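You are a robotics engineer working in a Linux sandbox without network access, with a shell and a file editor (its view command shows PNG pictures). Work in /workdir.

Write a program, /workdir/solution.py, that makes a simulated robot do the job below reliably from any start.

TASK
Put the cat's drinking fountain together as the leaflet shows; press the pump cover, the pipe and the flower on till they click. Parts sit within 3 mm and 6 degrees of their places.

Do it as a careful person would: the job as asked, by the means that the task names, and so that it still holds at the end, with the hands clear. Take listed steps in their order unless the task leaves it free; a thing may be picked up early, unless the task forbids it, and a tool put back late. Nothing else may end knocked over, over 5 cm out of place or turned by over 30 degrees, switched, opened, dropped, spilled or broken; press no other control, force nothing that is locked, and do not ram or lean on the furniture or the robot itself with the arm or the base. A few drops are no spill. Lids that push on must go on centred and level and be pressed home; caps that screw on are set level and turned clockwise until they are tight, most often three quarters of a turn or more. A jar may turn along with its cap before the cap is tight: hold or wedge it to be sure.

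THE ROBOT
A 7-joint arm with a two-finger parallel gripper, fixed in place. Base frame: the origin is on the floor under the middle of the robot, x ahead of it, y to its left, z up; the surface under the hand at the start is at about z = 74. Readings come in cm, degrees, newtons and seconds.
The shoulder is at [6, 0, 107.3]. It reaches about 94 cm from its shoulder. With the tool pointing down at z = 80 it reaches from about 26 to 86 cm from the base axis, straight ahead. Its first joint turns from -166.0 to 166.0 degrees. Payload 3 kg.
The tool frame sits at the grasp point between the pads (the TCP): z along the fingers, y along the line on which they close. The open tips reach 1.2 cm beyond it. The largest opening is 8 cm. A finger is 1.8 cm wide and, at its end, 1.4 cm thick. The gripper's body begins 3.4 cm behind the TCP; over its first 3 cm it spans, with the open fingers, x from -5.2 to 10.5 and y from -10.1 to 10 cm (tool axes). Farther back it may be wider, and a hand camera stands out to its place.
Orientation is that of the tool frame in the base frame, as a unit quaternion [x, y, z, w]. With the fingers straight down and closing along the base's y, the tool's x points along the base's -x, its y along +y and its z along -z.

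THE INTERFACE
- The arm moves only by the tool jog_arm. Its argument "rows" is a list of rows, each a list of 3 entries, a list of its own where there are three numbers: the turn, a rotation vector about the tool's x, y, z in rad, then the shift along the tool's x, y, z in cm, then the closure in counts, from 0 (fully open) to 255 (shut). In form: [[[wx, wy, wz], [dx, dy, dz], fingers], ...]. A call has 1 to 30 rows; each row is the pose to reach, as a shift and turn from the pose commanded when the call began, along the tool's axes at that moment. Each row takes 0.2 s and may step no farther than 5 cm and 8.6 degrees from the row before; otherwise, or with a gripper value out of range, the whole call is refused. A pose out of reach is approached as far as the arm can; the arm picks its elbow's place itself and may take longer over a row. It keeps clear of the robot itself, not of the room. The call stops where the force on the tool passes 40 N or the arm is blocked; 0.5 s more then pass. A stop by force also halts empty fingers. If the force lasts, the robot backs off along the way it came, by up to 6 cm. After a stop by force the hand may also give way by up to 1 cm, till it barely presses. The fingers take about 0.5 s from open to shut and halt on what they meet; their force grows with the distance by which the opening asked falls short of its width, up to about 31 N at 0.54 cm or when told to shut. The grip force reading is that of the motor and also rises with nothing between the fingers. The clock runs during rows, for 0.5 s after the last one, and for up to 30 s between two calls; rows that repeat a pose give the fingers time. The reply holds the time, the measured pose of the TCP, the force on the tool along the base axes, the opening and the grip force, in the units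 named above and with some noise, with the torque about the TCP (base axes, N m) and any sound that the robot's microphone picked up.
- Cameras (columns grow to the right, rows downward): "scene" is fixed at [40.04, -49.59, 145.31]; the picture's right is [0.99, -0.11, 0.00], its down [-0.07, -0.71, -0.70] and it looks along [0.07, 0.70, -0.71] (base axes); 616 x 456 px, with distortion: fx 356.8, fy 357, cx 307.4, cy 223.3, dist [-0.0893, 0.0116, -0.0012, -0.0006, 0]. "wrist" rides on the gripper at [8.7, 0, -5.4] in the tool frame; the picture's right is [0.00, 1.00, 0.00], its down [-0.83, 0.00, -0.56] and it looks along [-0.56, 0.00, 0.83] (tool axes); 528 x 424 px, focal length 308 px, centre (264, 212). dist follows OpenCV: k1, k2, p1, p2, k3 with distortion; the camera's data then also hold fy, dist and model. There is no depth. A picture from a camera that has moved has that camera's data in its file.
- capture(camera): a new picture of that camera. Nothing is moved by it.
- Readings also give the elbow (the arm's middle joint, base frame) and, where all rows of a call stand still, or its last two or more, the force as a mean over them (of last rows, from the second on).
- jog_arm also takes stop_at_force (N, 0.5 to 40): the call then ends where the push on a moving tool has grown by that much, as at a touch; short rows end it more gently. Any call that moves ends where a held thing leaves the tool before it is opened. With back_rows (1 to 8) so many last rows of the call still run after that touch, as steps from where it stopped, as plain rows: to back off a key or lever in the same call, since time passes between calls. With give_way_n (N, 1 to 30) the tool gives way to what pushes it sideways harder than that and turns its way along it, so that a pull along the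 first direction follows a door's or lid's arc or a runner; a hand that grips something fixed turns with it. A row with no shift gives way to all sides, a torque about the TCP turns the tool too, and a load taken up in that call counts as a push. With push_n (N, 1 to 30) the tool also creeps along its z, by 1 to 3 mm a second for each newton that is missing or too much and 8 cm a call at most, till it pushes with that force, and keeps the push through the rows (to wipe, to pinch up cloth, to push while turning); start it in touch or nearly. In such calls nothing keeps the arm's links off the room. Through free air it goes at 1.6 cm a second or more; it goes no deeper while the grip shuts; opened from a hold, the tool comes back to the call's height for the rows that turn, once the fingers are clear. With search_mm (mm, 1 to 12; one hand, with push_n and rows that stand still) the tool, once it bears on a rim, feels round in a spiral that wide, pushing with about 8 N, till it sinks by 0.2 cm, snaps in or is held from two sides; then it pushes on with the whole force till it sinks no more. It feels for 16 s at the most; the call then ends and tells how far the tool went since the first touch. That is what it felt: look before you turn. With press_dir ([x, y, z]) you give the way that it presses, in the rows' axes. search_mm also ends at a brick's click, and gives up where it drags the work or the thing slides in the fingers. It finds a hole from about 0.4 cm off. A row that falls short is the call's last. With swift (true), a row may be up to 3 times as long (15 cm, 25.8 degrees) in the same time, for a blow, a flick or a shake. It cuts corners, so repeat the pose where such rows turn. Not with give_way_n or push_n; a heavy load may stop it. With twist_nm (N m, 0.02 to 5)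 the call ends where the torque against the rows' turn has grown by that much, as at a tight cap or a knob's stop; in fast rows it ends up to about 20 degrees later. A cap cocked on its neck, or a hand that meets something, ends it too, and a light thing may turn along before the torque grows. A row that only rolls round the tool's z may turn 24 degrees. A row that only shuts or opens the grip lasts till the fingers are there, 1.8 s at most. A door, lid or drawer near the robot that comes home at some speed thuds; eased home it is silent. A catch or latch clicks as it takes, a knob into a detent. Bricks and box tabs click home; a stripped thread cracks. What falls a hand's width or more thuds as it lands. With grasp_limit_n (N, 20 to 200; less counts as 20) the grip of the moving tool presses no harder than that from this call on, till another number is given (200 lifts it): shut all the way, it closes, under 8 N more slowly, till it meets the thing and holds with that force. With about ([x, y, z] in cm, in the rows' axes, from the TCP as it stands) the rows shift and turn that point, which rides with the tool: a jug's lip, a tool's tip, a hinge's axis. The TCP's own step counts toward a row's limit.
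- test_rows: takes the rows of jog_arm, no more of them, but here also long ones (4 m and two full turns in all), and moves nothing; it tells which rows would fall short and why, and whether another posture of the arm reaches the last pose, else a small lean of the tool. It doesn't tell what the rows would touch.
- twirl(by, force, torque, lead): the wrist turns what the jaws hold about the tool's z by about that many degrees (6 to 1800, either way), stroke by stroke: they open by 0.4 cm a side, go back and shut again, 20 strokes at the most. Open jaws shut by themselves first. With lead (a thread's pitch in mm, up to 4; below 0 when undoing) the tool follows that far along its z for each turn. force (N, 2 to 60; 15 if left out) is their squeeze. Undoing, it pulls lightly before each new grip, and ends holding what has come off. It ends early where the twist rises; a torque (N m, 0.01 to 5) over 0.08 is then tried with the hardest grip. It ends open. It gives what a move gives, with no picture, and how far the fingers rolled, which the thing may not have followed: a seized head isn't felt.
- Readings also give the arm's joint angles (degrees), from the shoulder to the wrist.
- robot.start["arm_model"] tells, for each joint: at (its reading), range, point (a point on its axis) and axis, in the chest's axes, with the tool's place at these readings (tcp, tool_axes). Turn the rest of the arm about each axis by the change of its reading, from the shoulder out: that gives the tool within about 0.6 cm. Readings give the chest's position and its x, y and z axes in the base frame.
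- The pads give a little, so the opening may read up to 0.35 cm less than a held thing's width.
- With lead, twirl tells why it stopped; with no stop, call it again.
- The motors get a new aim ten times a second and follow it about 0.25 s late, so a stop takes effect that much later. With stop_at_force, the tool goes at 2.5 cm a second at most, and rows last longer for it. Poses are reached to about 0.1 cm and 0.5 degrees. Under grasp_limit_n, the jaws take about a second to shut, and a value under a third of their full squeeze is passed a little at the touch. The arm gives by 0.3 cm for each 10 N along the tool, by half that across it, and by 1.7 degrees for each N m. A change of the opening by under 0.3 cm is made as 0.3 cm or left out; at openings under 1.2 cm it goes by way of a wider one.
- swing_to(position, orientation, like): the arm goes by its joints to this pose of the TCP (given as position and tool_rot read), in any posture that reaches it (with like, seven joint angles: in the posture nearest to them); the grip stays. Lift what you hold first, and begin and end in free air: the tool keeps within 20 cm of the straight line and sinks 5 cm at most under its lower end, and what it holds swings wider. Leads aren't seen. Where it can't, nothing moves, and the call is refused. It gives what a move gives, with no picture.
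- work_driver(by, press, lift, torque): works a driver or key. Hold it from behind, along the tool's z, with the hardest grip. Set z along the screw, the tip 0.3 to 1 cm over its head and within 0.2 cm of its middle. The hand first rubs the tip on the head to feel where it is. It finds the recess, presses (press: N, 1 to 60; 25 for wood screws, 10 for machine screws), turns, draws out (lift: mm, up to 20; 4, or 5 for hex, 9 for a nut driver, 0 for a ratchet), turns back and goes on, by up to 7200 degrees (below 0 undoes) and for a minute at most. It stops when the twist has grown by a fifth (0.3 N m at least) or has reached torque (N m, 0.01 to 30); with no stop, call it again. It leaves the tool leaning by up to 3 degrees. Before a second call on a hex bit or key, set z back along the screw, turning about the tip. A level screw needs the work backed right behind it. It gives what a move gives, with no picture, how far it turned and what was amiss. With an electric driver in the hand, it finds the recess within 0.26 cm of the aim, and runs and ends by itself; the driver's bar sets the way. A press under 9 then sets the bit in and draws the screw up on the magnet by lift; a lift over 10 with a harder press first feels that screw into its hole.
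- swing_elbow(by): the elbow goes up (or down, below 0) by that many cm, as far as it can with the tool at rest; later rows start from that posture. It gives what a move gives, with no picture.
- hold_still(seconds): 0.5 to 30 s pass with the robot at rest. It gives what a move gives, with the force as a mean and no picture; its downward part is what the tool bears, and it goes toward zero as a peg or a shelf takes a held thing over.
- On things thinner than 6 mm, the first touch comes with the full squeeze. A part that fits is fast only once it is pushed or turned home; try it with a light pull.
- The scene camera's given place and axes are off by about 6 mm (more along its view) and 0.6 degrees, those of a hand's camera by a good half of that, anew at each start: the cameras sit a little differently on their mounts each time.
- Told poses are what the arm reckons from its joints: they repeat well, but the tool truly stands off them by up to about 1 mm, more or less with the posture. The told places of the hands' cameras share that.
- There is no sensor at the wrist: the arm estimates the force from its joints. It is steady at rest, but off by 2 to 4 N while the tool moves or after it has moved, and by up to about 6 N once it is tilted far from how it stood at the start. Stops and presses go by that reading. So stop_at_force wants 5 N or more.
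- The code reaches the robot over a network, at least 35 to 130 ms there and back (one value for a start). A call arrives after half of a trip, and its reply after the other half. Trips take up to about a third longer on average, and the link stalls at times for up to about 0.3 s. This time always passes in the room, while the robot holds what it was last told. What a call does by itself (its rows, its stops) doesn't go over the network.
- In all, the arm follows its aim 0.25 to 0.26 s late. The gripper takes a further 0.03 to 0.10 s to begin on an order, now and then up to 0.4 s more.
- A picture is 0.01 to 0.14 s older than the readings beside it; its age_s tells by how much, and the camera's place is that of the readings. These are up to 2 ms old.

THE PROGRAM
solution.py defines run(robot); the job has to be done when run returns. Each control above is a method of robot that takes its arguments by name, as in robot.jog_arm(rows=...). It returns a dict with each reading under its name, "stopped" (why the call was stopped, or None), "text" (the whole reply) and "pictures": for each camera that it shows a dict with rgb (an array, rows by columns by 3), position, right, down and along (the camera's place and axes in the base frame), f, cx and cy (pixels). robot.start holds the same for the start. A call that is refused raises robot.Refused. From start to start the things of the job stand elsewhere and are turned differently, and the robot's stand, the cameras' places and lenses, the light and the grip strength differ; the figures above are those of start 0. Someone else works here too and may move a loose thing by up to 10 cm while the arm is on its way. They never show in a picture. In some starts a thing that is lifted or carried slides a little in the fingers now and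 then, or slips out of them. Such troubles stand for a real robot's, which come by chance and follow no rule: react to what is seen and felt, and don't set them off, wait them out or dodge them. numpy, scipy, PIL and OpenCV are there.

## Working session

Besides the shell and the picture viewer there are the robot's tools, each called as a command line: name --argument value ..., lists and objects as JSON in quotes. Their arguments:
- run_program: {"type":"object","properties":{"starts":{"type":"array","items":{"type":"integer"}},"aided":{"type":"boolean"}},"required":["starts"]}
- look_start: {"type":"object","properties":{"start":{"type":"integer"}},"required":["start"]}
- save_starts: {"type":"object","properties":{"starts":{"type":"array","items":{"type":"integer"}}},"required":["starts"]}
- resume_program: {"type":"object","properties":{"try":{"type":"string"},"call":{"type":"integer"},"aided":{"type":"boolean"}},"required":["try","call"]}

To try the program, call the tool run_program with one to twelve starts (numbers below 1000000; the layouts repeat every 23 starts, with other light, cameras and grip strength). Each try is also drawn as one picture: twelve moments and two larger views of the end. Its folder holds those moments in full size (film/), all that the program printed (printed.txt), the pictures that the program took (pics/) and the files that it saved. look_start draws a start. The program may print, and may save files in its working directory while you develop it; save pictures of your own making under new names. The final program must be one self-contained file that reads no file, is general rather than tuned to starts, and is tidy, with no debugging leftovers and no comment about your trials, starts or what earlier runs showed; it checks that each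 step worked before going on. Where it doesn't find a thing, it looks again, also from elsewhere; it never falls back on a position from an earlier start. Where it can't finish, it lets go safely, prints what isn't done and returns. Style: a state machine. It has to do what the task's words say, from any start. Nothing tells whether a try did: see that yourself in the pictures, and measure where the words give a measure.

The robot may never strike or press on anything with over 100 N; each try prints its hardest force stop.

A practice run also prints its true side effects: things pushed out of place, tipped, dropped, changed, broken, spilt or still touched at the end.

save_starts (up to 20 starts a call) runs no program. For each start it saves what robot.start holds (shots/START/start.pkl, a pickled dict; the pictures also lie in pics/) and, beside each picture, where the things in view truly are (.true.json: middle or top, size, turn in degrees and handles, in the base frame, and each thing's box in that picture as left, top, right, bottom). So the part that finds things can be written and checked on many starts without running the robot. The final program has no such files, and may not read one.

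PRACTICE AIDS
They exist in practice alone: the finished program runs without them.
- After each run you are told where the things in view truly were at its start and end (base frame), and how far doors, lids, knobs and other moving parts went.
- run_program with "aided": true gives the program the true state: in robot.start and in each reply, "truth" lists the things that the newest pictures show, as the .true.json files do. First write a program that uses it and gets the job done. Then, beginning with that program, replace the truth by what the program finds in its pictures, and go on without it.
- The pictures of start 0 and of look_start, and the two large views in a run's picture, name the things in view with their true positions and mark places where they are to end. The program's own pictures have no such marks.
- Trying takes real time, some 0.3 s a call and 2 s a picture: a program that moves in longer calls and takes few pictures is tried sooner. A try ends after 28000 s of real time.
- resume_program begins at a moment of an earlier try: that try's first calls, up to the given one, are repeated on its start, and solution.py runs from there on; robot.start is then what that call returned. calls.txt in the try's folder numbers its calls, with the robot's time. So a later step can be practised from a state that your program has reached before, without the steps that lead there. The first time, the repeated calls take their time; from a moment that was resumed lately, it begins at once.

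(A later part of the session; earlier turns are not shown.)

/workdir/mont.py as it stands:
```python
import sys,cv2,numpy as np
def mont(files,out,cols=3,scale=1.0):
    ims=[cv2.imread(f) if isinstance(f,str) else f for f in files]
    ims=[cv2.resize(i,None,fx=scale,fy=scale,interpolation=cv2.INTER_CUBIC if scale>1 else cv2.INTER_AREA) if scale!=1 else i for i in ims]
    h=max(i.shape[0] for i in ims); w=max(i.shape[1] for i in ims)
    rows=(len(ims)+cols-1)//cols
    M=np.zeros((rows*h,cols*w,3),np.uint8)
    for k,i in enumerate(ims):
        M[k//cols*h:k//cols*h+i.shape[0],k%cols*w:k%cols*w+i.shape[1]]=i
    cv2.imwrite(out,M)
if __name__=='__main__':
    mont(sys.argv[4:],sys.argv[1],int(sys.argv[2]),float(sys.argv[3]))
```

```bash
cd /workdir && cat src/c_arm.py src/d_plan.py
```

```text
# ---------------------------------------------------------------- the arm and its camera

POINTING_DOWN = Rot.from_quat([0, 1, 0, 0])
TIP = 1.2            # how far the finger tips reach beyond the TCP
OPEN = 8.0
UPPER_ARM, FOREARM, FOREARM_KINK = 32.66, 39.28, 12.1
FLANGE, WRIST_OFFSET = 20.7, 8.8   # from the TCP back and then across to the middle of the wrist
WRIST_REACH = 71.4
TURN_RANGE = (-100.0, 190.0)   # of the hand's yaw against the arm's azimuth


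class Trouble(Exception):
    """Something did not go as planned; the job looks again and retries."""


class Slipped(Trouble):
    """The held part has left the fingers."""


@dataclass(frozen=True)
class Stance:
    """A pose of the hand: the TCP, the heading away from the camera's side, the tips' lean that way and to its left."""
    p: np.ndarray
    yaw: float
    lean: float = 0.0
    roll: float = 0.0

    @cached_property
    def pose(self):
        return Pose(self.p, Rot.from_euler('ZXY', [self.yaw, self.roll, -self.lean], degrees=True) * POINTING_DOWN)

    @property
    def polar(self):
        return np.array([radius(self.p), azimuth(self.p), self.p[2], self.yaw - azimuth(self.p), self.lean, self.roll])

    @staticmethod
    def from_polar(r, angle, z, twist=0.0, lean=0.0, roll=0.0):
        return Stance(at_height(SHOULDER + r * heading(angle), z), angle + twist, lean, roll)

    @staticmethod
    def of(pose):
        yaw, roll, back = (pose.rot * POINTING_DOWN.inv()).as_euler('ZXY', degrees=True)
        middle = azimuth(pose.p) + np.mean(TURN_RANGE)
        return Stance(pose.p, middle + wrap(yaw - middle), -back, roll)

    def shifted(self, shift):
        return replace(self, p=self.p + shift)

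    def at_height(self, z):
        return replace(self, p=at_height(self.p, z))

    @cached_property
    def posture(self):
        """With the elbow up: the elbow, the middle of the wrist, the wrist's bend, and the hand's turn on it."""
        axis = self.pose.axis
        flange = self.p - FLANGE * axis
        across = unit(np.cross(axis, heading(azimuth(flange) + 90)))
        for _ in range(3):
            wrist = flange - WRIST_OFFSET * across
            out, length = heading(azimuth(wrist)), np.linalg.norm(wrist - SHOULDER)
            slope = np.arctan2(radius(wrist), SHOULDER[2] - wrist[2]) - np.arccos(
                np.clip((FOREARM ** 2 + length ** 2 - UPPER_ARM ** 2) / (2 * FOREARM * length), -1, 1))
            elbow = wrist - FOREARM * (np.sin(slope) * out - np.cos(slope) * UP)
            slope -= np.radians(FOREARM_KINK)
            bend = np.degrees(slope - np.arctan2(axis @ out, -axis[2]))
            if bend > 6:
                forearm = np.sin(slope) * out - np.cos(slope) * UP
                across = unit(forearm - (forearm @ axis) * axis)
        local = self.pose.rot.inv().apply(across)
        return elbow, wrist, bend, bearing([-local[0], -local[1]])

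    @cached_property
    def reachable(self):
        """Whether the arm gets there without stretching out, or bending or turning its wrist too far."""
        _, wrist, bend, twist = self.posture
        sideways = abs(np.degrees(np.arcsin(self.pose.axis @ heading(azimuth(wrist) + 90))))
        return (22 < np.linalg.norm(wrist - SHOULDER) <= WRIST_REACH
                and TURN_RANGE[0] <= self.polar[3] <= TURN_RANGE[1]
                and TURN_RANGE[0] <= self.polar[3] + wrap(twist - self.polar[3]) <= TURN_RANGE[1]
                and (bend > 6 or (bend > -22 and sideways < 5) or (bend > -8 and sideways > 25)))


def between(a, b, shares):
    return [Stance.from_polar(*(a.polar + s * (b.polar - a.polar))) for s in shares]


def span(a, b):
    """The length of the way between two stances, and how far the hand turns on it."""
    way = np.array([s.p for s in between(a, b, np.linspace(0, 1, 5))])
    angle = np.hypot(abs(b.yaw - a.yaw) + abs(b.roll - a.roll), b.lean - a.lean)
    return np.linalg.norm(np.diff(way, axis=0), axis=1).sum(), angle


def along(route):
    """Closely spaced stances on a route, without its start."""
    return [s for a, b in zip(route, route[1:])
            for s in between(a, b, np.linspace(0, 1, 2 + int(np.dot(span(a, b), [0.6, 0.12])))[1:])]


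def highest(stance, z):
    """The stance raised towards a height as far as the arm reaches."""
    return next((s for s in map(stance.at_height, np.arange(z, stance.p[2], -1.5)) if s.reachable), stance)


class Arm:
    def __init__(self, robot):
        self.robot = robot
        self.reading = robot.start
        self.counts = self.counts_for(self.gap) if robot.start['finger_force'] < 5 else 255
        self.clicks = 0

    @staticmethod
    def counts_for(gap):
        return int(np.clip(round(255 * (1 - gap / OPEN)), 0, 255))

    @property
    def pose(self):
        return Pose(np.array(self.reading['position'], float), Rot.from_quat(self.reading['tool_rot']))

    @property
    def stance(self):
        return Stance.of(self.pose)

    @property
    def gap(self):
        return self.reading['finger_gap']

    def call(self, control, **arguments):
        try:
            self.reading = {**self.reading, **getattr(self.robot, control)(**arguments)}
        except self.robot.Refused as refusal:
            raise Trouble(f'the arm refused a move: {refusal}') from refusal
        self.clicks += any('snap' in line or 'click' in line
                           for line in self.reading['text'].splitlines() if line.startswith('heard'))
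        return self.reading

    def jog(self, poses, **options):
        """Runs through poses; returns why it stopped early, or None."""
        alarms = 0
        while poses:
            base = self.pose.inv()
            steps = [base * pose for pose in poses[:30]]
            rows = [[s.rot.as_rotvec().tolist(), s.p.tolist(), self.counts] for s in steps]
            stopped = self.call('jog_arm', rows=rows, **options)['stopped']
            if not stopped:
                poses = poses[30:]
            elif 'left the tool' not in stopped:
                return stopped
            elif self.counts == 255 or alarms > 12:
                raise Slipped('the part left the fingers')
            else:   # a light grip on foam is barely felt; the pictures tell whether it still holds
                alarms += 1
                misses = [np.linalg.norm(p.p - self.pose.p) + 30 * (p.rot.inv() * self.pose.rot).magnitude()
                          for p in poses]
                poses = poses[int(np.argmin(misses)):]
        return None

    def move(self, goal, pace=4.4, **options):
        """Goes to a stance through free air, starting and ending gently."""
        for _ in range(2):
            start = self.stance
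            length, angle = span(start, goal)
            count = int(np.ceil(1.5 * max(length / pace, angle / 7.8, 0.5)))
            s = np.arange(1, count + 1) / count
            way = between(start, goal, s * s * (3 - 2 * s)) + [goal] * 2
            stopped = self.jog([stance.pose for stance in way], **options)
            if stopped:
                raise Trouble(f'the hand did not get through: {stopped}')
            if np.linalg.norm(self.pose.p - goal.p) < 0.5:
                return
        raise Trouble('the place is out of reach')

    def settle(self, goal):
        """Takes out what is left of the way to a stance."""
        for _ in range(3):
            if apart(self.pose.p, goal.p) > 0.025 or abs(self.pose.p[2] - goal.p[2]) > 0.06:
                self.move(goal)

    def lower(self, goal, pace=0.2, force=6.0):
        """Goes slowly to a stance and stops at a touch; returns whether it touched."""
        start = self.stance
        count = int(np.ceil(np.linalg.norm(goal.p - start.p) / pace)) + 1
        way = between(start, goal, np.arange(1, count + 1) / count) + [goal] * 2
        return self.jog([stance.pose for stance in way], stop_at_force=force) is not None

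    def rise(self, height, pace=3.0):
        self.move(highest(self.stance, self.pose.p[2] + height), pace)

    def ease_off(self):
        """Takes back what the arm has given under a push, so that it does not lurch when the fingers open."""
        for _ in range(3):
            push = self.reading['ft_force'][2]
            if push > 6:
                self.jog([self.pose.shifted(0.028 * (push - 2) * UP)] * 2)

    def hold(self, rows, **options):
        return self.call('jog_arm', rows=[[[0, 0, 0], [0, 0, 0], self.counts]] * rows, **options)

    def spread(self, gap):
        """Sets the opening that the fingers take during the next move."""
        self.counts = self.counts_for(gap)

    def grip(self, gap):
        self.spread(gap)
        if self.hold(3)['stopped']:
            self.hold(3)

    def keep_elbow_up(self):
        elbow = np.array(self.reading['elbow']) - SHOULDER
        if abs(elbow @ heading(azimuth(self.pose.p) + 90)) > 5:
            try:
                self.call('swing_elbow', by=30)
            except Trouble:
                pass


class Eye:
    """The wrist camera: takes views and knows how the camera really sits on the hand."""

    def __init__(self, arm):
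        self.arm = arm
        self.told_mounts = []
        self.mount = None
        self.correction = Pose(np.zeros(3))
        self.white = self.table_hue = None

    def look(self):
        picture = self.arm.call('capture', camera='wrist')['pictures']['wrist']
        axes = np.array([picture['right'], picture['down'], picture['along']]).T
        told = Pose(np.array(picture['position'], float), Rot.from_matrix(axes))
        if len(self.told_mounts) < 10:
            self.told_mounts.append(self.arm.pose.inv() * told)
            self.mount = Pose(np.mean([m.p for m in self.told_mounts], 0),
                              Rot.concatenate([m.rot for m in self.told_mounts]).mean())
        return View(np.asarray(picture['rgb']), told * self.correction, picture['f'],
                    np.array([picture['cx'], picture['cy']]) - 0.5, told * self.mount.inv(), self.arm.gap,
                    self.white, self.table_hue)

    def learn_colours(self, views):
        """The fingers are white, and most of what the survey shows is table."""
        colours = [log_colour(v.rgb) for v in views]
        fingers = np.vstack([c[v.fingers] for c, v in zip(colours, views)])
        self.white = np.median(fingers[fingers[:, 0] > np.percentile(fingers[:, 0], 60), 1:], 0)
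        hues = np.vstack([c[::4, ::4, 1:].reshape(-1, 2) for c in colours]) - self.white
        self.table_hue = np.median(hues[np.linalg.norm(hues, axis=1) > 0.2], 0)
        for view in views:
            view.white, view.table_hue = self.white, self.table_hue

    def calibrate(self, views, guess):
        """Fits the camera's seat to the dish's ring of dots, seen from several sides. Returns the dish's pose."""
        shape = SHAPES['dish']
        fits = [measure([v], shape, guess, FREE, spread=2.0) for v in views]
        if min(f.support for f in fits) < 0.4:
            raise Trouble("the dish's dots are not clear")
        dish = Pose(at_height(fits[0].pose.p, guess.p[2]), turn('z', fits[0].pose.yaw))
        sightings = []
        for view, fit in zip(views, fits):
            points, found, _ = dot_pairs(view, shape, fit.pose, (), 0.08)
            notches = round((fit.pose.yaw - dish.yaw) / shape.period)
            sightings.append((view, turn('z', notches * shape.period).apply(points), found))

        def unpack(x):
            return Pose(x[:3], Rot.from_rotvec(x[3:6])), Pose(dish.p + [x[6], x[7], 0], dish.rot * turn('z', x[8]))

        def errors(x):
            change, pose = unpack(x)
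            return np.concatenate([(replace(v, camera=v.camera * change).project(pose.apply(points)) - found).ravel()
                                   for v, points, found in sightings])

        result = least_squares(errors, np.zeros(9), loss='soft_l1', f_scale=0.3, x_scale='jac')
        if np.percentile(np.abs(result.fun), 85) > 1.0:
            raise Trouble('the views of the dish do not agree')
        change, dish = unpack(result.x)
        self.correction = self.correction * change
        return change, dish


# ---------------------------------------------------------------- keeping clear of things

HAND = (Box((-2.3, -10.2, -7.0), (2.3, 10.2, -3.4)), Box((-3.0, -10.2, -10.5), (3.0, 10.2, -7.0)),
        Box((7.0, -1.8, -8.6), (11.0, 1.8, -4.8)), Box((3.0, -0.7, -9.5), (7.0, 0.7, -6.8)),
        Box((-5.3, -2.5, -8.3), (-3.0, 2.5, -4.4)), Box((-6.5, -7.5, -16.0), (6.5, 7.5, -11.0)),
        Box((-5.5, -5.5, -30.0), (5.5, 5.5, -16.0)))
ARM_RADIUS = 6.8


@lru_cache(maxsize=None)
def hand_points(gap):
    """Points on the hand in the tool frame, and how near the table each may come."""
    sole = np.stack(np.meshgrid([-0.8, 0.8], np.arange(-9.5, 10), [-3.4]), -1).reshape(-1, 3)
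    body = np.vstack([skin(HAND), sole])
    fingers = skin([Box(*np.sort([[-0.9, side * gap / 2, top], [0.9, side * (gap / 2 + thick), tip]], 0))
                    for side in (-1, 1) for thick, top, tip in ((1.4, -1.0, TIP), (2.6, -3.4, -1.6))])
    return np.vstack([body, fingers]), np.r_[np.full(len(body), 0.6), np.full(len(fingers), 0.2)]


@lru_cache(maxsize=None)
def lowest_tcp(lean, roll=0.0, gap=OPEN):
    """How near the table the TCP can come at a lean and a roll."""
    points, floor = hand_points(gap)
    return TABLE + 0.01 + float(np.max(floor - Stance(np.zeros(3), 0.0, lean, roll).pose.apply(points)[:, 2]))


def kind_of(name):
    return name.split()[0]


class World:
    """Where the things are believed to be."""

    def __init__(self, poses=()):
        self.poses = dict(poses)

    def without(self, *names):
        return World((name, pose) for name, pose in self.poses.items() if name not in names)

    @property
    def blockers(self):
        return [(SHAPES[kind_of(name)].solids, pose) for name, pose in self.poses.items()]

    def distances(self, points, limit=5.0):
        """From each point to the nearest thing, counted up to a limit."""
        nearest = np.full(len(points), limit)
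        for name, pose in self.poses.items():
            shape = SHAPES[kind_of(name)]
            local = pose.local(points)
            near = np.linalg.norm(local - shape.middle, axis=1) < shape.size + limit
            if near.any():
                nearest[near] = np.min([nearest[near], *(solid.distance(local[near]) for solid in shape.solids)], 0)
        return nearest

    def floor(self, place):
        """The point of the table, or of a flat thing on it, that lies under a place."""
        probes = at_height(place, TABLE) + np.arange(0, 0.95, 0.05)[:, None] * UP
        return probes[np.flatnonzero(self.distances(probes) < 0.01).max(initial=0)]

    def clearance(self, stances, gap, load=None):
        """How near the hand, the arm and what they carry come to any thing; negative if a stance is impossible."""
        if not all(s.reachable for s in stances):
            return -1.0
        points, floor = hand_points(round(gap, 1))
        hand = np.array([s.pose.apply(points) for s in stances])
        forearm = np.vstack([np.linspace(*s.posture[:2], 6)[2:] for s in stances])
        if np.any(hand[..., 2] < TABLE + floor) or forearm[:, 2].min() < TABLE + ARM_RADIUS + 0.5:
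            return -1.0
        carried = [s.pose.apply(load) for s in stances] if load is not None else []
        return float(min(self.distances(np.vstack([*hand, *carried])).min(),
                         self.distances(forearm, ARM_RADIUS + 5).min() - ARM_RADIUS))


# ---------------------------------------------------------------- the parts, and how to take and put down each

@dataclass(frozen=True)
class Part:
    name: str
    onto: str       # the thing on which it is centred
    seat: float     # the height of its foot over the table when it is home
    entry: float    # the height of its foot when it can first meet something
    tips: float     # how far over its foot the tips of an upright hand take it
    width: float    # between the fingers there
    hold: float     # how far over its foot a leaning hand takes it
    clicks: bool = False
    soft: bool = False
    reversible: bool = False   # both its ends are alike

    @property
    def kind(self):
        return kind_of(self.name)

    @property
    def shape(self):
        return SHAPES[self.kind]

    @property
    def wide(self):
        return self.shape.size > OPEN / 2


PARTS = (
    Part('pump', 'basin', 0.6, 1.4, 2.3, 3.55, 2.2),
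    Part('impeller', 'pump', 1.6, 3.8, 2.3, 2.05, 2.7),
    Part('cover', 'pump', 3.4, 4.8, 0.7, 3.6, 1.4, clicks=True),
    Part('ring', 'cover', 1.4, 6.5, 1.45, 5.6, 1.4, soft=True, reversible=True),
    Part('pipe', 'cover', 5.3, 6.5, 4.2, 1.6, 5.2, clicks=True, reversible=True),
    Part('tray', 'pipe', 5.6, 11.5, 1.3, 2.75, 1.7),
    Part('filter 1', 'tray', 6.0, 7.8, 0.85, 4.35, 1.1),
    Part('filter 2', 'tray', 6.0, 7.8, 0.85, 4.35, 1.1),
    Part('dish', 'pipe', 7.2, 11.5, 1.7, 3.0, 2.4),
    Part('flower', 'pipe', 10.3, 11.5, 1.75, 2.25, 1.5, clicks=True),
)
LOOK_HEIGHT = 10.0
LOWEST_IN_BASIN = 78.55   # lower, the hand would rest on the rim
TWISTS = np.arange(TURN_RANGE[0] + 5, TURN_RANGE[1], 5.0)
GRASP_LEANS = (0, 8, 14, 20, 25, 28, -8, -14, -20, -26, -32, -38, -43, -47, -50)
LANDING_LEANS = np.arange(-76.0, 50.0)


@dataclass(frozen=True)
class Grasp:
    stance: Stance
    pose: Pose          # of the part
    width: float
    opening: float
    regrasps: int = 0   # how often the part has to be put down and taken again before it can be fitted
    strain: float = 0.0


@dataclass(frozen=True)
class Landing:
    rest: int       # which of the shape's rests the part falls into
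    lean: float
    tcp_height: float
    strain: float   # grows as the part stands less true and the hand leans more


def squared(held, shape):
    """A part's pose in the tool frame once the fingers have closed on it and turned it flat against them."""
    axis = held.axis
    flat = unit(axis * ([1, 0, 1] if abs(axis[1]) < 0.71 else [0, 1, 0]))
    rot = Rot.from_rotvec(unit(np.cross(axis, flat)) * np.arccos(np.clip(axis @ flat, -1, 1))) * held.rot
    return Pose(held.apply(shape.middle) * [1, 0, 1] - rot.apply(shape.middle), rot)


def plan_landing(shape, held):
    """The lean that puts a held part down in the best rest that the table leaves the hand room for, or None."""
    downs = heading(LANDING_LEANS)[:, [1, 2, 0]]
    tilts = np.degrees(np.arccos(np.clip(-downs @ held.axis, -1, 1)))
    touching = TABLE + shape.foot_height(tilts) + downs @ held.p
    heights = np.maximum(touching, [lowest_tcp(lean) for lean in LANDING_LEANS])
    for i, rest in enumerate(shape.rests):
        leeway = shape.steady if i == 0 else 22.0
        misfit = np.maximum(abs(tilts - rest) / leeway, (heights - touching) / (leeway / 30))
        if misfit.min() <= 1:
            strains = np.where(misfit <= 1, 0.5 * misfit + abs(LANDING_LEANS) / 200, np.inf)
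            best = strains.argmin()
            return Landing(i, LANDING_LEANS[best], heights[best], strains[best])
    return None


def hand_turns(pose, thorough):
    """Orientations in which to try the hand on a part, as (cost, twist, lean, roll), plainest first."""
    if pose.tilt < 15 or pose.tilt > 165:
        twists = [(0.0, twist) for twist in TWISTS[::1 if thorough else 6]]
    else:
        middle = np.mean(TURN_RANGE)
        twists = [(abs(skew) / 40, middle + wrap(bearing(pose.axis) + side + skew - azimuth(pose.p) - middle))
                  for side in (0, 90, 180, 270) for skew in ((0, -12, 12, -24, 24, -36, 36) if thorough else (0,))]
    return sorted((cost + abs(twist) / 400 + abs(lean) / 90 + abs(roll) / 8, twist, lean, roll)
                  for cost, twist in twists for lean in GRASP_LEANS
                  for roll in ((0, -6, 6, -12, 12) if thorough else (0,)))


def grasps(part, pose, twist, lean, roll):
    """The ways of taking a part with the hand so turned."""
    shape, yaw = part.shape, azimuth(pose.p) + twist
    if pose.tilt < 15 and not lean and not roll:
        stance = Stance(pose.apply(part.tips * UP) + TIP * UP, yaw)
        if pose.p[2] > TABLE + 0.3:
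            stance = stance.at_height(max(stance.p[2], LOWEST_IN_BASIN))
        yield Grasp(stance, pose, part.width, min(OPEN, part.width + 1.6))
        return
    closing = heading(yaw + 90)
    ends = [pose] + [pose * Pose(2 * shape.middle, turn('x', 180))] * (part.reversible and pose.tilt > 15)
    for pose in ends:
        pad = pose.apply(shape.middle if abs(pose.axis @ closing) > 0.71 else
                         (part.hold if pose.tilt < 110 else 0.8) * UP)
        offsets = pose.apply(shape.points) - pad
        width = part.width if part.wide else 2 * abs(offsets[abs(offsets @ heading(yaw)) < 2.0] @ closing).max()
        opening = round(min(OPEN, width + 1.2), 1)
        stance = Stance(pad, yaw, lean, roll)
        stance = stance.shifted(-0.4 * stance.pose.axis)
        stance = stance.at_height(max(stance.p[2], lowest_tcp(lean, roll, opening) + 0.8 * part.wide))
        touches = stance.pose.local([pad - width / 2 * closing, pad + width / 2 * closing])
        landing = plan_landing(shape, squared(stance.pose.inv() * pose, shape))
        if landing is not None and abs(touches[:, 0]).max() < 0.8 and touches[:, 2].max() < 1.0:
            yield Grasp(stance, pose, width, opening, 1 + landing.rest, landing.strain)


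def plan_grasp(others, part, pose, thorough=True):
    """The grasp that gets a part fitted soonest and has room to spare among the other things, or None."""
    best = (np.inf, None)
    for plain, *turns in hand_turns(pose, thorough):
        if plain >= best[0] - (pose.tilt > 15) * 1.2:
            break
        for grasp in grasps(part, pose, *turns):
            cost = plain + 1.2 * grasp.regrasps + grasp.strain
            if cost < best[0] and grasp.stance.reachable:
                way = [grasp.stance.shifted(h * UP) for h in (0, 2, 5, LOOK_HEIGHT)]
                room = others.clearance(way, grasp.opening)
                cost += 1.5 * max(0.0, 1.3 - room) ** 2 + 0.1 * max(0.0, 2.5 - room)
                if room > 0.1 and cost < best[0]:
                    best = (cost, grasp)
    return best[1]
```

```bash
cd /workdir && cat src/e_job.py
```

```text
# ---------------------------------------------------------------- the job

SWEEPS = ((52, -20, 0), (58, -12, 12), (40, -25, -12))   # radius, lean and offset of the looks over the table
SWEEP_ANGLES = np.array([-50, -25, 0, 25, 50, 72])
SURVEY_HEIGHT = 106.0
CRUISE = 92.0        # the TCP's height on the way
CARRY_PACE = 2.6     # cm per row
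SETBACKS = 8         # allowed for one part
APPROACHES = 16      # likewise


class State(Enum):
    SURVEY = auto()
    CALIBRATE = auto()
    NEXT = auto()
    SEARCH = auto()
    APPROACH = auto()
    GRASP = auto()
    SET_DOWN = auto()
    CARRY = auto()
    INSERT = auto()
    CHECK = auto()
    RECOVER = auto()
    FINISH = auto()


class Job:
    def __init__(self, robot):
        self.arm = Arm(robot)
        self.eye = Eye(self.arm)
        self.world = World()
        self.survey_views = []
        self.spots = None        # points of the table top among the things
        self.placed = []         # names of the parts that are home
        self.part = PARTS[0]     # the one that is due, or one that is in its way
        self.last_place = None   # where it was last known to be
        self.setbacks = self.approaches = 0
        self.grasp = None
        self.held = None         # its pose in the tool frame
        self.seat_yaw = None     # the hand's yaw for fitting it

    @property
    def due(self):
        return PARTS[min(len(self.placed), len(PARTS) - 1)]

    @property
    def load(self):
        return None if self.held is None else self.held.apply(self.part.shape.points)

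    def run(self):
        state = State.SURVEY
        while state is not None:
            try:
                state = getattr(self, 'on_' + state.name.lower())()
            except Trouble as trouble:
                print(f'{self.part.name}: {trouble}')
                self.setbacks += 1
                if state is State.FINISH:
                    break
                state = State.RECOVER if self.setbacks <= SETBACKS else State.FINISH
        missing = [part.name for part in PARTS if part.name not in self.placed]
        print('Not done: ' + ', '.join(missing) if missing else 'The fountain is assembled.')

    # ------------------------------------------------------------ getting about

    def room(self, stances):
        return self.world.clearance(stances, self.arm.gap if self.held else OPEN, self.load)

    def travel(self, goal):
        """Goes to a stance over and around the things on the table."""
        start = self.arm.stance

        def routes():
            if span(start, goal)[0] < 20:
                yield [start, goal]
            for z in (goal.p[2], CRUISE, CRUISE + 6):
                ends = [highest(s, z) for s in (start, goal)]
                yield [start, *ends, goal]
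                for r in (72, 64, 54) if z >= CRUISE else ():
                    inner = [Stance.from_polar(min(r, e.polar[0]), e.polar[1], max(z, e.p[2]), *e.polar[3:])
                             for e in ends]
                    yield [start, ends[0], *inner, ends[1], goal]
                    upright = [Stance.from_polar(*s.polar[:4]) for s in inner]
                    yield [start, ends[0], inner[0], *upright, inner[1], ends[1], goal]

        wanted = max(0.05, min(2.3, self.room([start]), self.room([goal])) - 0.3)
        best = (-np.inf, None)
        for route in routes():
            best = max(best, (self.room(along(route)), route), key=lambda option: option[0])
            if best[0] >= wanted:
                break
        if best[0] < min(wanted, 0.3):
            raise Trouble('there is no clear way')
        self.follow(best[1][1:])
        self.arm.keep_elbow_up()

    def follow(self, stances):
        for stance in stances:
            if np.dot(span(self.arm.stance, stance), [1, 0.2]) > 0.3:
                self.arm.move(stance, *[CARRY_PACE] * (self.held is not None))

    def carry_low(self, end):
        """Takes the held part towards a point, low and over bare table, where a fall does no harm."""
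        start, size = self.arm.stance, self.part.shape.size
        first, vias, last = (np.array([[radius(p), azimuth(p)] for p in points])
                             for points in ([start.p], self.spots, [end]))
        shares = np.linspace(0, 1, 14)[:, None, None]
        ways = np.concatenate([first + shares * (vias - first), vias + shares * (last - vias)])
        ways = ways[..., :1] * heading(ways[..., 1]) + at_height(SHOULDER, TABLE + 0.6)
        gaps = self.world.distances(ways.reshape(-1, 3), size + 4).reshape(ways.shape[:2]) - size
        risks = 1 + 6 * np.clip(1 - gaps[1:] / 4, 0, 1)
        via = vias[(np.linalg.norm(np.diff(ways, axis=0), axis=2) * risks).sum(0).argmin()]

        def clear_stretch(lift):
            z = start.p[2] - start.pose.apply(self.load)[:, 2].min() + TABLE + lift
            route = [start]
            for r, angle in (first[0], via, last[0]):
                leg = along([route[-1], Stance.from_polar(r, angle, z, *start.polar[3:])])
                clear = list(takewhile(lambda s: self.room([s]) > wanted, leg))
                route += clear[-1:]
                if len(clear) < len(leg):
                    break
            return route

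        wanted = min(1.5, self.room([start]) - 0.2)
        low, high = clear_stretch(2.2), clear_stretch(4.7)
        if wanted > 0:
            self.follow((high if apart(high[-1].p, end) < apart(low[-1].p, end) - 6 else low)[1:])

    def roomiest(self, stances):
        """Of stances in order of preference, the first with ample room, else the one with the most."""
        rooms = [min(1.5, self.room([s, s.shifted(3 * UP)])) for s in stances]
        if max(rooms) < 0.1:
            raise Trouble('there is no room for the hand')
        return stances[int(np.argmax(rooms))]

    # ------------------------------------------------------------ looking

    def blockers(self, view, *but):
        held = [] if self.held is None else [(self.part.shape.solids, view.tool * self.held)]
        return self.world.without('stand', *but).blockers + held

    def sweep(self, r, lean, offset):
        """Views of the whole table."""
        angles = SWEEP_ANGLES + offset
        for angle in angles if azimuth(self.arm.pose.p) < angles.mean() else angles[::-1]:
            self.travel(Stance.from_polar(r, angle, SURVEY_HEIGHT, lean=lean))
            yield self.eye.look()

    def views_of(self, place, distance, count):
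        """Views of a place from several sides."""
        point = place + 1.2 * UP
        for twist in (0, 90, -90, 45, -45, 135, 180):
            for lean in (-10, 0, 12, 24, -30):
                stance = Stance(point, azimuth(point) + twist, lean)
                stance = stance.shifted(point - (stance.pose * self.eye.mount).apply(distance * UP))
                eye = stance.pose.apply(self.eye.mount.p)
                if count and self.room([stance]) > 1.5 and not hidden(point[None] + UP, eye, self.world.blockers)[0]:
                    self.travel(stance)
                    count -= 1
                    yield self.eye.look()
                    break

    def take_stock(self, views, names):
        """Assigns the named upright things to what the pictures show; returns those that were not found."""
        places, scores = [], {}
        for kind in {kind_of(name) for name in names}:
            for score, pose in sightings(views, kind, TABLE + STAND_TOP * (kind == 'pipe')):
                if score > 0.15:
                    place = next((i for i, p in enumerate(places) if apart(p, pose.p) < 3.0), len(places))
                    places += [pose.p] * (place == len(places))
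                    scores.setdefault((kind, place), (score, pose))
        table = np.array([[scores.get((kind_of(name), i), (0.0,))[0] for i in range(len(places))] for name in names])
        missing = list(names)
        for row, place in zip(*linear_sum_assignment(table.reshape(len(names), -1), maximize=True)):
            if table[row, place] > 0:
                self.world.poses[names[row]] = scores[kind_of(names[row]), place][1]
                missing.remove(names[row])
        return missing

    def inspect(self, place):
        """Looks from close by for the part at a place; returns its pose or None."""
        for view in self.views_of(place, 19.0, 2):
            if self.part.kind == 'pipe':
                self.find_stand([view], place)
            fit = recognise(view, self.part.shape, self.world.floor(place), self.blockers(view))
            if fit.support > 0.4:
                return fit.pose
        return None

    def find_stand(self, views, near):
        stand = find_stand(views, near)
        if stand is not None:
            self.world.poses['stand'] = stand

    def in_basin(self):
        basin = self.world.poses['basin']
        return [name for name, pose in self.world.poses.items() if name != 'basin' and apart(pose.p, basin.p) < 8]

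    def move_basin(self, shift):
        for name in [*self.in_basin(), 'basin']:
            self.world.poses[name] = self.world.poses[name].shifted(shift * [1, 1, 0])

    def basin_shift(self, view):
        """How far the basin stands from where it was, or None; once the dish hides its rim, the dish tells."""
        name = 'dish' if 'dish' in self.in_basin() else 'basin'
        known = self.world.poses[name]
        fit = measure([view], SHAPES[name], known, FREE if name == 'dish' else FLAT, 1.0, self.blockers(view, name))
        return fit.pose.p - known.p if fit.support > 0.45 else None

    def look_at_basin(self, twist=0.0):
        """Measures the basin from above, finding it anew if it is gone; what is in it moves with it."""
        for sweep in (*SWEEPS, None):
            basin = self.world.poses['basin']
            over = Stance(at_height(basin.p, TABLE + (16.5 if 'pipe' in self.in_basin() else 14.0)),
                          azimuth(basin.p) + twist)
            self.travel(self.roomiest([over.shifted(d * heading(over.yaw)) for d in (3.5, 2, 0, -2)]))
            view = self.eye.look()
            shift = self.basin_shift(view)
            if shift is not None:
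                self.move_basin(shift)
                return view
            if sweep is not None:
                views = list(self.sweep(*sweep))
                found = sightings(views, 'dish', TABLE + 7.2) if 'dish' in self.in_basin() else sightings(views, 'basin')
                if found and found[0][0] > 0.15:
                    self.move_basin(found[0][1].p - basin.p)
        raise Trouble('the basin is not to be seen')

    def check_hold(self, view):
        """Measures how the part sits in the fingers now."""
        shape, plane = self.part.shape, view.tool.rot.as_matrix().T[[0, 2]]
        fit = measure([view], shape, view.tool * self.held, (0.1, 0.1, 3.0), 0.25, plane=plane)
        if fit.support < 0.55:
            guesses = [view.tool * Pose(np.zeros(3), turn('y', a)) * self.held for a in (0, -8, 8, -18, 18)]
            fits = [measure([view], shape, guess, (0.5, 0.5, 8.0), 1.2, plane=plane) for guess in guesses]
            fit = max([replace(fit, support=fit.support + 0.08), *fits], key=lambda f: f.support)
        if fit.support < 0.4:
            raise Trouble('the part is not to be seen in the fingers')
        held = view.tool.inv() * fit.pose
        if np.linalg.norm(held.p - self.held.p) > 0.1 or held.turned_from(self.held) > 2.5:
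            self.held = held

    # ------------------------------------------------------------ handling

    def stance_for(self, foot, yaw, lean):
        """The stance that puts the held part's foot at a point."""
        return Stance(foot - Stance(foot, yaw, lean).pose.rot.apply(self.held.p), yaw, lean)

    def let_go(self, gap):
        self.arm.ease_off()
        self.world.poses[self.part.name] = self.arm.pose * self.held
        self.held = None
        self.arm.grip(gap)

    def in_the_way(self):
        """A loose part without which the hand could get at the one that is due."""
        pose = self.world.poses[self.due.name]
        for other in PARTS[len(self.placed) + 1:]:
            if other.name in self.world.poses and apart(self.world.poses[other.name].p, pose.p) < other.shape.size + 12:
                if plan_grasp(self.world.without(self.due.name, other.name), self.due, pose):
                    return other
        raise Trouble('the hand cannot get at the part')

    def free_spot(self, landing):
        """Where to put the held part down so that the next grasp is a better one: the stance and the part's pose."""
        part, now = self.part, self.arm.stance
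        due = self.world.poses.get(self.due.name)
        rim = circle(part.shape.size, 0.6, 16)
        for spot in sorted(self.spots, key=lambda s: apart(s, self.last_place)):
            gap = self.world.distances(np.vstack([rim, 0.5 * rim]) + spot).min()
            if gap < (1.5 if part.wide else 4.0) or (due is not None and apart(spot, due.p) < part.shape.size + 14):
                continue
            for twist in sorted((now.polar[3], -90, -60, 0, 60, 90, 120, 180), key=lambda t: abs(t - now.polar[3])):
                stance = Stance(at_height(spot, landing.tcp_height), azimuth(spot) + twist, landing.lean)
                if self.world.clearance([stance.shifted(h * UP) for h in (0.05, 3, 6)], OPEN) < 1.5:
                    continue
                pose = stance.pose * self.held
                pose = part.shape.resting(at_height(pose.apply(part.shape.middle), TABLE),
                                          part.shape.rests[landing.rest], bearing(pose.axis) if landing.rest else pose.yaw)
                grasp = plan_grasp(self.world, part, pose, thorough=False)
                if grasp is not None and grasp.regrasps <= landing.rest:
                    return stance, pose
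                if not landing.rest:
                    break
        raise Trouble('there is no free place on the table')

    def put_down(self):
        part, arm = self.part, self.arm
        landing = plan_landing(part.shape, self.held)
        if landing is None:
            raise Trouble('the part cannot be put down as it is held')
        stance, pose = self.free_spot(landing)
        self.carry_low(stance.p)
        self.travel(stance.shifted(3.0 * UP))
        with suppress(Trouble):
            self.check_hold(self.eye.look())
        update = plan_landing(part.shape, self.held)
        if update is not None and update.rest == landing.rest and abs(update.lean - landing.lean) < 15:
            stance = replace(stance, lean=update.lean).at_height(update.tcp_height)
        arm.move(stance.shifted(2.0 * UP))
        if arm.lower(stance.shifted(-0.08 * UP), pace=0.15) and arm.pose.p[2] > stance.p[2] + 1.2:
            self.spots = [spot for spot in self.spots if apart(spot, stance.p) > part.shape.size + 5]
            raise Trouble('the place is not free')
        self.let_go(self.grasp.opening)
        self.world.poses[part.name] = pose
        arm.rise(6.0, pace=2.0)

    def home(self):
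        """Where the due part's foot is to end."""
        part = self.due
        base = self.world.poses[part.onto]
        if part.kind != 'filter':
            return at_height(base.p, TABLE + part.seat)
        wells = [base.apply([side * WELL_OFFSET, 0, 0]) for side in (1, -1)]
        filled = [self.world.poses[name].p for name in self.placed if kind_of(name) == 'filter']
        well = max(wells, key=lambda w: min([apart(w, p) for p in filled], default=radius(w)))
        return at_height(well, TABLE + part.seat)

    def aim(self, height):
        """The stance that holds the part level with its foot over its home, at a height over the table."""
        nominal = self.part.tips + TIP
        lean = bearing(-self.held.axis[[2, 0]])
        grip = self.held.apply(nominal * UP)
        if abs(lean) > 8 or abs(grip[0]) > 0.7 or not -0.35 < grip[2] < 0.5:
            raise Trouble('the part has slid in the fingers')
        return self.stance_for(at_height(self.home(), TABLE + height), self.seat_yaw, lean * (abs(lean) > 1.5))

    def press_home(self, clicks):
        for push in (20, 26, 30):
            if self.arm.clicks == clicks:
                self.arm.hold(10, push_n=push)
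        if self.arm.clicks == clicks:
            self.arm.ease_off()
            self.arm.lower(self.arm.stance.shifted(-1.3 * UP), pace=0.06, force=32.0)
        if self.arm.clicks == clicks:
            raise Trouble('it does not click')

    # ------------------------------------------------------------ the states

    def on_survey(self):
        self.arm.grip(OPEN)
        self.arm.keep_elbow_up()
        self.arm.rise(SURVEY_HEIGHT - self.arm.pose.p[2])
        self.world, self.survey_views = World(), []
        for sweep in SWEEPS:
            self.survey_views += self.sweep(*sweep)
            if self.eye.white is None:
                self.eye.learn_colours(self.survey_views)
            leaflet = find_leaflet(self.survey_views)
            if leaflet is not None:
                self.world.poses['leaflet'] = leaflet
            missing = self.take_stock(self.survey_views, ['basin'] + [part.name for part in PARTS])
            if not missing:
                break
        if 'dish' in missing or 'basin' in missing:
            raise Trouble('not found: ' + ', '.join(missing))
        return State.CALIBRATE

    def on_calibrate(self):
        dish, views = self.world.poses['dish'], []
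        over = Stance(at_height(dish.p, TABLE + 11.0), azimuth(dish.p))
        high = over.shifted(7 * UP)
        turned = [[replace(over, yaw=over.yaw + twist).shifted(h * UP) for h in (0, 3, 6)] for twist in (-85, 0, 90)]
        for options in ([high.shifted(5 * heading(over.yaw)), high], *turned):
            self.travel(self.roomiest(options))
            views.append(self.eye.look())
        change, dish = self.eye.calibrate(views, dish)
        for view in self.survey_views:
            view.camera = view.camera * change
        for name, pose in list(self.world.poses.items()):
            nearest = min(self.survey_views, key=lambda v: abs(azimuth(v.tool.p) - azimuth(pose.p)))
            views, spread = (self.survey_views, 0.0) if name == 'leaflet' else ([nearest], 1.2)
            fit = measure(views, from_afar(kind_of(name)), pose, spread=spread)
            if fit.support > 0.4:
                self.world.poses[name] = fit.pose
        self.world.poses['dish'] = dish
        if 'pipe' in self.world.poses:
            self.find_stand(self.survey_views, self.world.poses['pipe'].p)
        hull = cv2.convexHull(np.array([pose.p[:2] for pose in self.world.poses.values()], np.float32))
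        grid = [at_height(SHOULDER + r * heading(a), TABLE) for r in np.arange(38, 78, 2.5) for a in range(-70, 84, 2)]
        self.spots = [p for p in grid if cv2.pointPolygonTest(hull, tuple(p[:2]), True) > -2]
        self.look_at_basin()
        return State.NEXT

    def on_next(self):
        if len(self.placed) == len(PARTS):
            return State.FINISH
        self.part, self.last_place = self.due, None
        self.setbacks = self.approaches = 0
        return State.APPROACH

    def on_search(self):
        """Looks for a lost part round its last place, then over the whole table."""
        part, near, tried = self.part, self.last_place, []
        self.arm.spread(OPEN)
        nearby = () if near is None else self.views_of(at_height(near, TABLE), 30.0, 3)
        for view in chain(nearby, *(self.sweep(*sweep) for sweep in SWEEPS)):
            shape, blockers = from_afar(part.kind), self.blockers(view)
            fits = [recognise(view, shape, place, blockers) for place in strays(view, shape, blockers)]
            for fit in sorted(fits, key=lambda f: -f.support):
                place = at_height(fit.pose.apply(shape.middle), TABLE)
                if fit.support > 0.25 and all(apart(place, other) > 2.0 for other in tried):
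                    tried.append(place)
                    pose = self.inspect(place)
                    if pose is not None:
                        self.world.poses[part.name] = pose
                        return State.APPROACH
        self.setbacks += 2
        raise Trouble('the part is nowhere to be seen')

    def on_approach(self):
        """Chooses a grasp and measures the part from right above it."""
        part = self.part
        if part.name not in self.world.poses:
            return State.SEARCH
        self.approaches += 1
        if self.approaches > APPROACHES:
            raise Trouble('the part cannot be taken upright')
        self.last_place = self.world.poses[part.name].p
        grasp = plan_grasp(self.world.without(part.name), part, self.world.poses[part.name])
        if grasp is None:
            self.part = self.in_the_way()
            return State.APPROACH
        self.arm.spread(OPEN)
        self.travel(grasp.stance.shifted(LOOK_HEIGHT * UP))
        view = self.eye.look()
        blockers = self.blockers(view, part.name)
        fit = confirm(view, part.shape, grasp.pose, 1.2, blockers)
        if fit.support < 0.6:
            place = self.world.without(part.name).floor(grasp.pose.apply(part.shape.middle))
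            other = recognise(view, part.shape, place, blockers)
            fit = other if other.support > fit.support + 0.08 else fit
        if fit.support < 0.4:
            del self.world.poses[part.name]
            return State.SEARCH
        self.world.poses[part.name] = fit.pose
        shift = fit.pose.apply(part.shape.middle) - grasp.pose.apply(part.shape.middle)
        if np.linalg.norm(shift) > 0.6 or fit.pose.turned_from(grasp.pose) > 6:
            return State.APPROACH
        self.grasp = replace(grasp, stance=grasp.stance.shifted(shift), pose=fit.pose)
        return State.GRASP

    def on_grasp(self):
        part, arm, grasp = self.part, self.arm, self.grasp
        del self.world.poses[part.name]
        arm.spread(grasp.opening)
        arm.move(grasp.stance.shifted(3.5 * UP))
        if arm.lower(grasp.stance, pace=0.5, force=8.0):
            raise Trouble('the fingers met something on the way down')
        arm.settle(grasp.stance)
        view = self.eye.look()
        fit = measure([view], part.shape, grasp.pose, (0.03, 0.1, 0.001), spread=0.2)
        if fit.support < 0.35:
            raise Trouble('the part is no longer between the fingers')
        for gap in (grasp.width + 0.2, grasp.width - 0.3) if part.soft else (0.0,):
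            arm.grip(gap)
        if not 0.8 < arm.gap < grasp.width + 0.3 or (not grasp.regrasps and arm.gap < grasp.width - 0.6):
            raise Trouble(f'the fingers closed to {arm.gap:.1f} cm')
        self.held = squared(view.tool.inv() * fit.pose, part.shape)
        arm.rise(2.2, pace=1.0)
        self.check_hold(self.eye.look())
        return State.SET_DOWN if grasp.regrasps or part is not self.due else State.CARRY

    def on_set_down(self):
        self.put_down()
        self.part = self.due
        if self.seat_yaw is not None:
            self.seat_yaw = None
            self.arm.spread(OPEN)
            self.look_at_basin()
        return State.APPROACH

    def on_carry(self):
        """Brings the part over its home and sees that the basin is still there."""
        part, home = self.part, self.home()
        twists = [0, 20, -20, 45, -45, 90, -90]
        if part.kind == 'filter':
            twists = wrap(self.world.poses['tray'].yaw - azimuth(home), 180) + np.array([0, 180])
        foot = at_height(home, TABLE + max(part.entry, 7.8) + 2.0)
        hover = self.roomiest([self.stance_for(foot, azimuth(home) + twist, 0.0) for twist in twists])
        self.seat_yaw = hover.yaw
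        self.carry_low(hover.p)
        self.travel(hover.shifted(3.0 * part.wide * heading(hover.yaw)))
        view = self.eye.look()
        self.check_hold(view)
        shift = self.basin_shift(view)
        if shift is None:
            raise Trouble('the basin has been moved')
        if np.linalg.norm(shift[:2]) > 0.2:
            self.move_basin(shift)
        return State.INSERT

    def on_insert(self):
        part, arm, clicks = self.part, self.arm, self.arm.clicks
        entry = self.aim(part.entry + 0.7)
        arm.move(entry.at_height(arm.pose.p[2]), CARRY_PACE)
        if arm.lower(entry, pace=0.5, force=8.0):
            raise Trouble('the part met something on the way down')
        self.check_hold(self.eye.look())
        arm.settle(self.aim(part.entry + 0.4))
        seat = self.aim(part.seat)
        depth = max(seat.p[2], LOWEST_IN_BASIN + 0.04 * abs(seat.lean))
        bottom = max(seat.p[2] - 0.2, LOWEST_IN_BASIN + 0.04 * abs(seat.lean))
        slack = 0.3 if part.clicks else 0.18
        arm.lower(seat.at_height(bottom))
        if arm.pose.p[2] > depth + slack and not part.soft:
            arm.hold(3, push_n=9, search_mm=4)
            arm.lower(arm.stance.at_height(bottom))
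        if arm.pose.p[2] > depth + slack + 0.05 and arm.clicks == clicks:
            raise Trouble('the part does not go in')
        if part.clicks:
            self.press_home(clicks)
        self.let_go(min(OPEN, part.width + 1.0))
        self.world.poses[part.name] = Pose(self.home(), turn('z', self.world.poses[part.name].yaw))
        self.seat_yaw = None
        arm.rise(4.0, pace=2.0)
        arm.spread(OPEN)
        return State.CHECK

    def on_check(self):
        """Sees that the part sits in its place, and measures what the next one goes on."""
        part, poses = self.part, self.world.poses
        twist = wrap(poses['tray'].yaw + 90 - azimuth(poses['basin'].p), 180) if part.kind == 'filter' else 0.0
        view = self.look_at_basin(twist)
        home, blockers = poses[part.name], self.blockers(view, part.name)
        fit = measure([view], part.shape, home, FREE if part.shape.dots else FLAT, 0.4, blockers)
        if fit.support < 0.4 or np.linalg.norm(fit.pose.p - home.p) > 0.27 or fit.pose.tilt > 4:
            fit = measure([view], part.shape, home.shifted(0.5 * UP), (1.0, 0.5, 10.0), 1.5, blockers)
            poses[part.name], self.last_place = fit.pose, home.p
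            if fit.support < 0.4:
                del poses[part.name]
            raise Trouble('the part is not in its place')
        poses[part.name] = fit.pose
        if part.kind == 'dish':
            pipe = measure([view], SHAPES['pipe'], poses['pipe'], FLAT, 0.25, self.blockers(view, 'pipe'))
            poses['pipe'] = pipe.pose if pipe.support > 0.5 else poses['pipe']
        self.placed.append(part.name)
        return State.NEXT

    def on_recover(self):
        """Backs away upwards; then puts down what is held, or goes for the part again."""
        arm = self.arm
        if self.spots is None:
            return State.SURVEY
        if self.held is not None and arm.gap < 0.6:
            self.held, self.last_place = None, arm.pose.p
        if self.held is None and 0.6 < arm.gap and arm.counts > arm.counts_for(arm.gap) + 3:
            arm.grip(min(OPEN, arm.gap + 1.2))
        arm.ease_off()
        over_basin = apart(arm.pose.p, self.world.poses['basin'].p) < 10
        arm.rise(max(2.0, (CRUISE if over_basin else TABLE + 10) - arm.pose.p[2]), pace=2.0)
        if self.held is not None:
            return State.SET_DOWN
        self.part = self.due
        return State.APPROACH

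    def on_finish(self):
        """Lets go of what is held, on a free place or else right where it is, and takes the hand away."""
        arm = self.arm
        if self.held is not None and arm.gap > 0.6:
            try:
                self.put_down()
            except Trouble:
                arm.lower(arm.stance.at_height(lowest_tcp(round(arm.stance.lean))), pace=0.4)
                self.let_go(min(OPEN, arm.gap + 1.2))
        arm.rise(max(2.0, CRUISE + 8 - arm.pose.p[2]))
        return None


def run(robot):
    Job(robot).run()
```

```bash
cd /workdir && cat src/z_dev.py src/lg.py
```

```text
# ======================= development harness (not part of the final program)
import pickle, time, traceback, sys
np.set_printoptions(precision=2, suppress=True, linewidth=200)
LOG = []
import builtins
_F = []
NOTES = []
def print(*a, **k):
    if not _F: _F.append(open('dev.txt', 'w'))
    builtins.print(*a, file=_F[0], flush=True)
    if sys._getframe(1).f_code.co_name == 'run' and not str(a[0]).startswith('corr'): NOTES.append(f'#{JOB[0].arm.robot.n} ' + ' '.join(map(str, a)))
_KIND = {'spout': 'flower'}
class _Spy:
    def __init__(s, robot):
        s.r = robot; s.start = robot.start; s.Refused = robot.Refused; s.n = 0; s.truth = robot.start.get('truth', [])
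    def __getattr__(s, name):
        f = getattr(s.r, name)
        def g(**kw):
            r = f(**kw); s.n += 1
            if name == 'capture': s.truth = r.get('truth', []); s.pic = s.n
            skip = ('time_s','position','tool_rot','ft_force','torque','finger_gap','finger_force','joint angles','elbow','chest position','chest axes',"joints allow a turn about the tool's z of",'mean force','truth')
            ex = [l[:150] for l in r['text'].split('\n') if l.split(':')[0] not in skip and name != 'capture']
            opts = {k: v for k, v in kw.items() if k != 'rows'}
            if ex or r['stopped'] or (name == 'jog_arm' and opts):
                print(f"    #{s.n} t{r['time_s']:.0f} {opts} {r['position']} F{r['ft_force']} gap {r['finger_gap']} {r['finger_force']} {ex}")
            return r
        return g
_measure = measure
def measure(views, shape, guess, *a, **k):
    fit = _measure(views, shape, guess, *a, **k)
    who = sys._getframe(1).f_code.co_name
    if who not in ('sightings', 'find_leaflet', 'calibrate', 'on_calibrate', 'confirm'): _note(who, views, shape, guess, fit)
    return fit
_confirm = confirm
def confirm(view, shape, guess, *a):
    fit = _confirm(view, shape, guess, *a)
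    if sys._getframe(1).f_code.co_name == 'on_approach': _note('on_find', [view], shape, guess, fit)
    return fit
_recognise = recognise
def recognise(view, shape, place, *a):
    fit = _recognise(view, shape, place, *a); _note('recognise', [view], shape, Pose(place), fit); return fit
def _note(who, views, shape, guess, fit):
    k = next((k for k, v in SHAPES.items() if v.solids is shape.solids), '?')
    T = [t for t in getattr(views[0], 'truth', []) if _KIND.get(t['name'].split()[-1], t['name'].split()[-1]) == k]
    tx = ''
    if T:
        t = min(T, key=lambda t: apart(t['centre'], fit.pose.p))
        h = max(getattr(s, 'high') if isinstance(s, Tube) else s.high[2] for s in shape.solids)
        tx = f"err {fit.pose.apply(h / 2 * UP) - t['centre']} ttilt {t['tilt']}"
    loc = views[0].tool.inv() * fit.pose
    print(f"  [{views[0].n}] {who} {k} sup {fit.support:.2f} d {fit.pose.p - guess.p} tilt {fit.pose.tilt:.1f} tool {loc.p} {tx}")
    LOG.append(('fit', who, k, views[0].n, (guess.p, guess.rot.as_quat()), (fit.pose.p, fit.pose.rot.as_quat()), fit.support))
_look = Eye.look
def look(self):
    v = _look(self); spy = self.arm.robot; v.truth = spy.truth; v.n = spy.n
    job = JOB[0]
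    LOG.append(('view', v.n, dict(rgb=v.rgb, cam=(v.camera.p, v.camera.rot.as_quat()), tool=(v.tool.p, v.tool.rot.as_quat()), f=v.focal, c=v.centre, gap=v.gap, white=v.white, hue=v.table_hue, truth=v.truth,
        world={k: (p.p, p.rot.as_quat()) for k, p in job.world.poses.items()}, held=None if job.held is None else (job.held.p, job.held.rot.as_quat()), step=job.part.name, state=STATE[0])))
    return v
Eye.look = look
JOB = [None]; STATE = [None]
def _wrap(name):
    f = getattr(Job, name)
    def g(self):
        STATE[0] = name
        a = self.arm
        print(f"{name} {self.part.name} #{a.robot.n} t{a.reading['time_s']:.0f} cpu{time.process_time():.0f}" + (f" grasp {self.grasp.stance.polar} n{self.grasp.regrasps}" if name == 'on_grasp' else ''))
        LOG.append(('state', name, a.robot.n, _snapshot(self)))
        return f(self)
    setattr(Job, name, g)
def _pack(p): return None if p is None else (p.p, p.rot.as_quat())
def _snapshot(j):
    return dict(world={k: _pack(p) for k, p in j.world.poses.items()}, held=_pack(j.held), placed=list(j.placed), mount=_pack(j.eye.mount), corr=_pack(j.eye.correction), white=j.eye.white, hue=j.eye.table_hue, counts=j.arm.counts)
for _n in [n for n in vars(Job) if n.startswith('on_')]: _wrap(_n)
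def run(robot):
    JOB[0] = job = Job(_Spy(robot))
    try:
        job.run()
    except Exception:
        print(traceback.format_exc())
    finally:
        print('corr', job.eye.correction.p, np.degrees(job.eye.correction.rot.as_rotvec()), 'white', job.eye.white, job.eye.table_hue)
        for e in LOG:
            if e[0] == 'view': e[2]['rgb'] = cv2.imencode('.png', e[2]['rgb'])[1]
        pickle.dump(LOG, open('log.pkl', 'wb'))
        builtins.print(' | '.join(NOTES))cat: src/lg.py: No such file or directory
```

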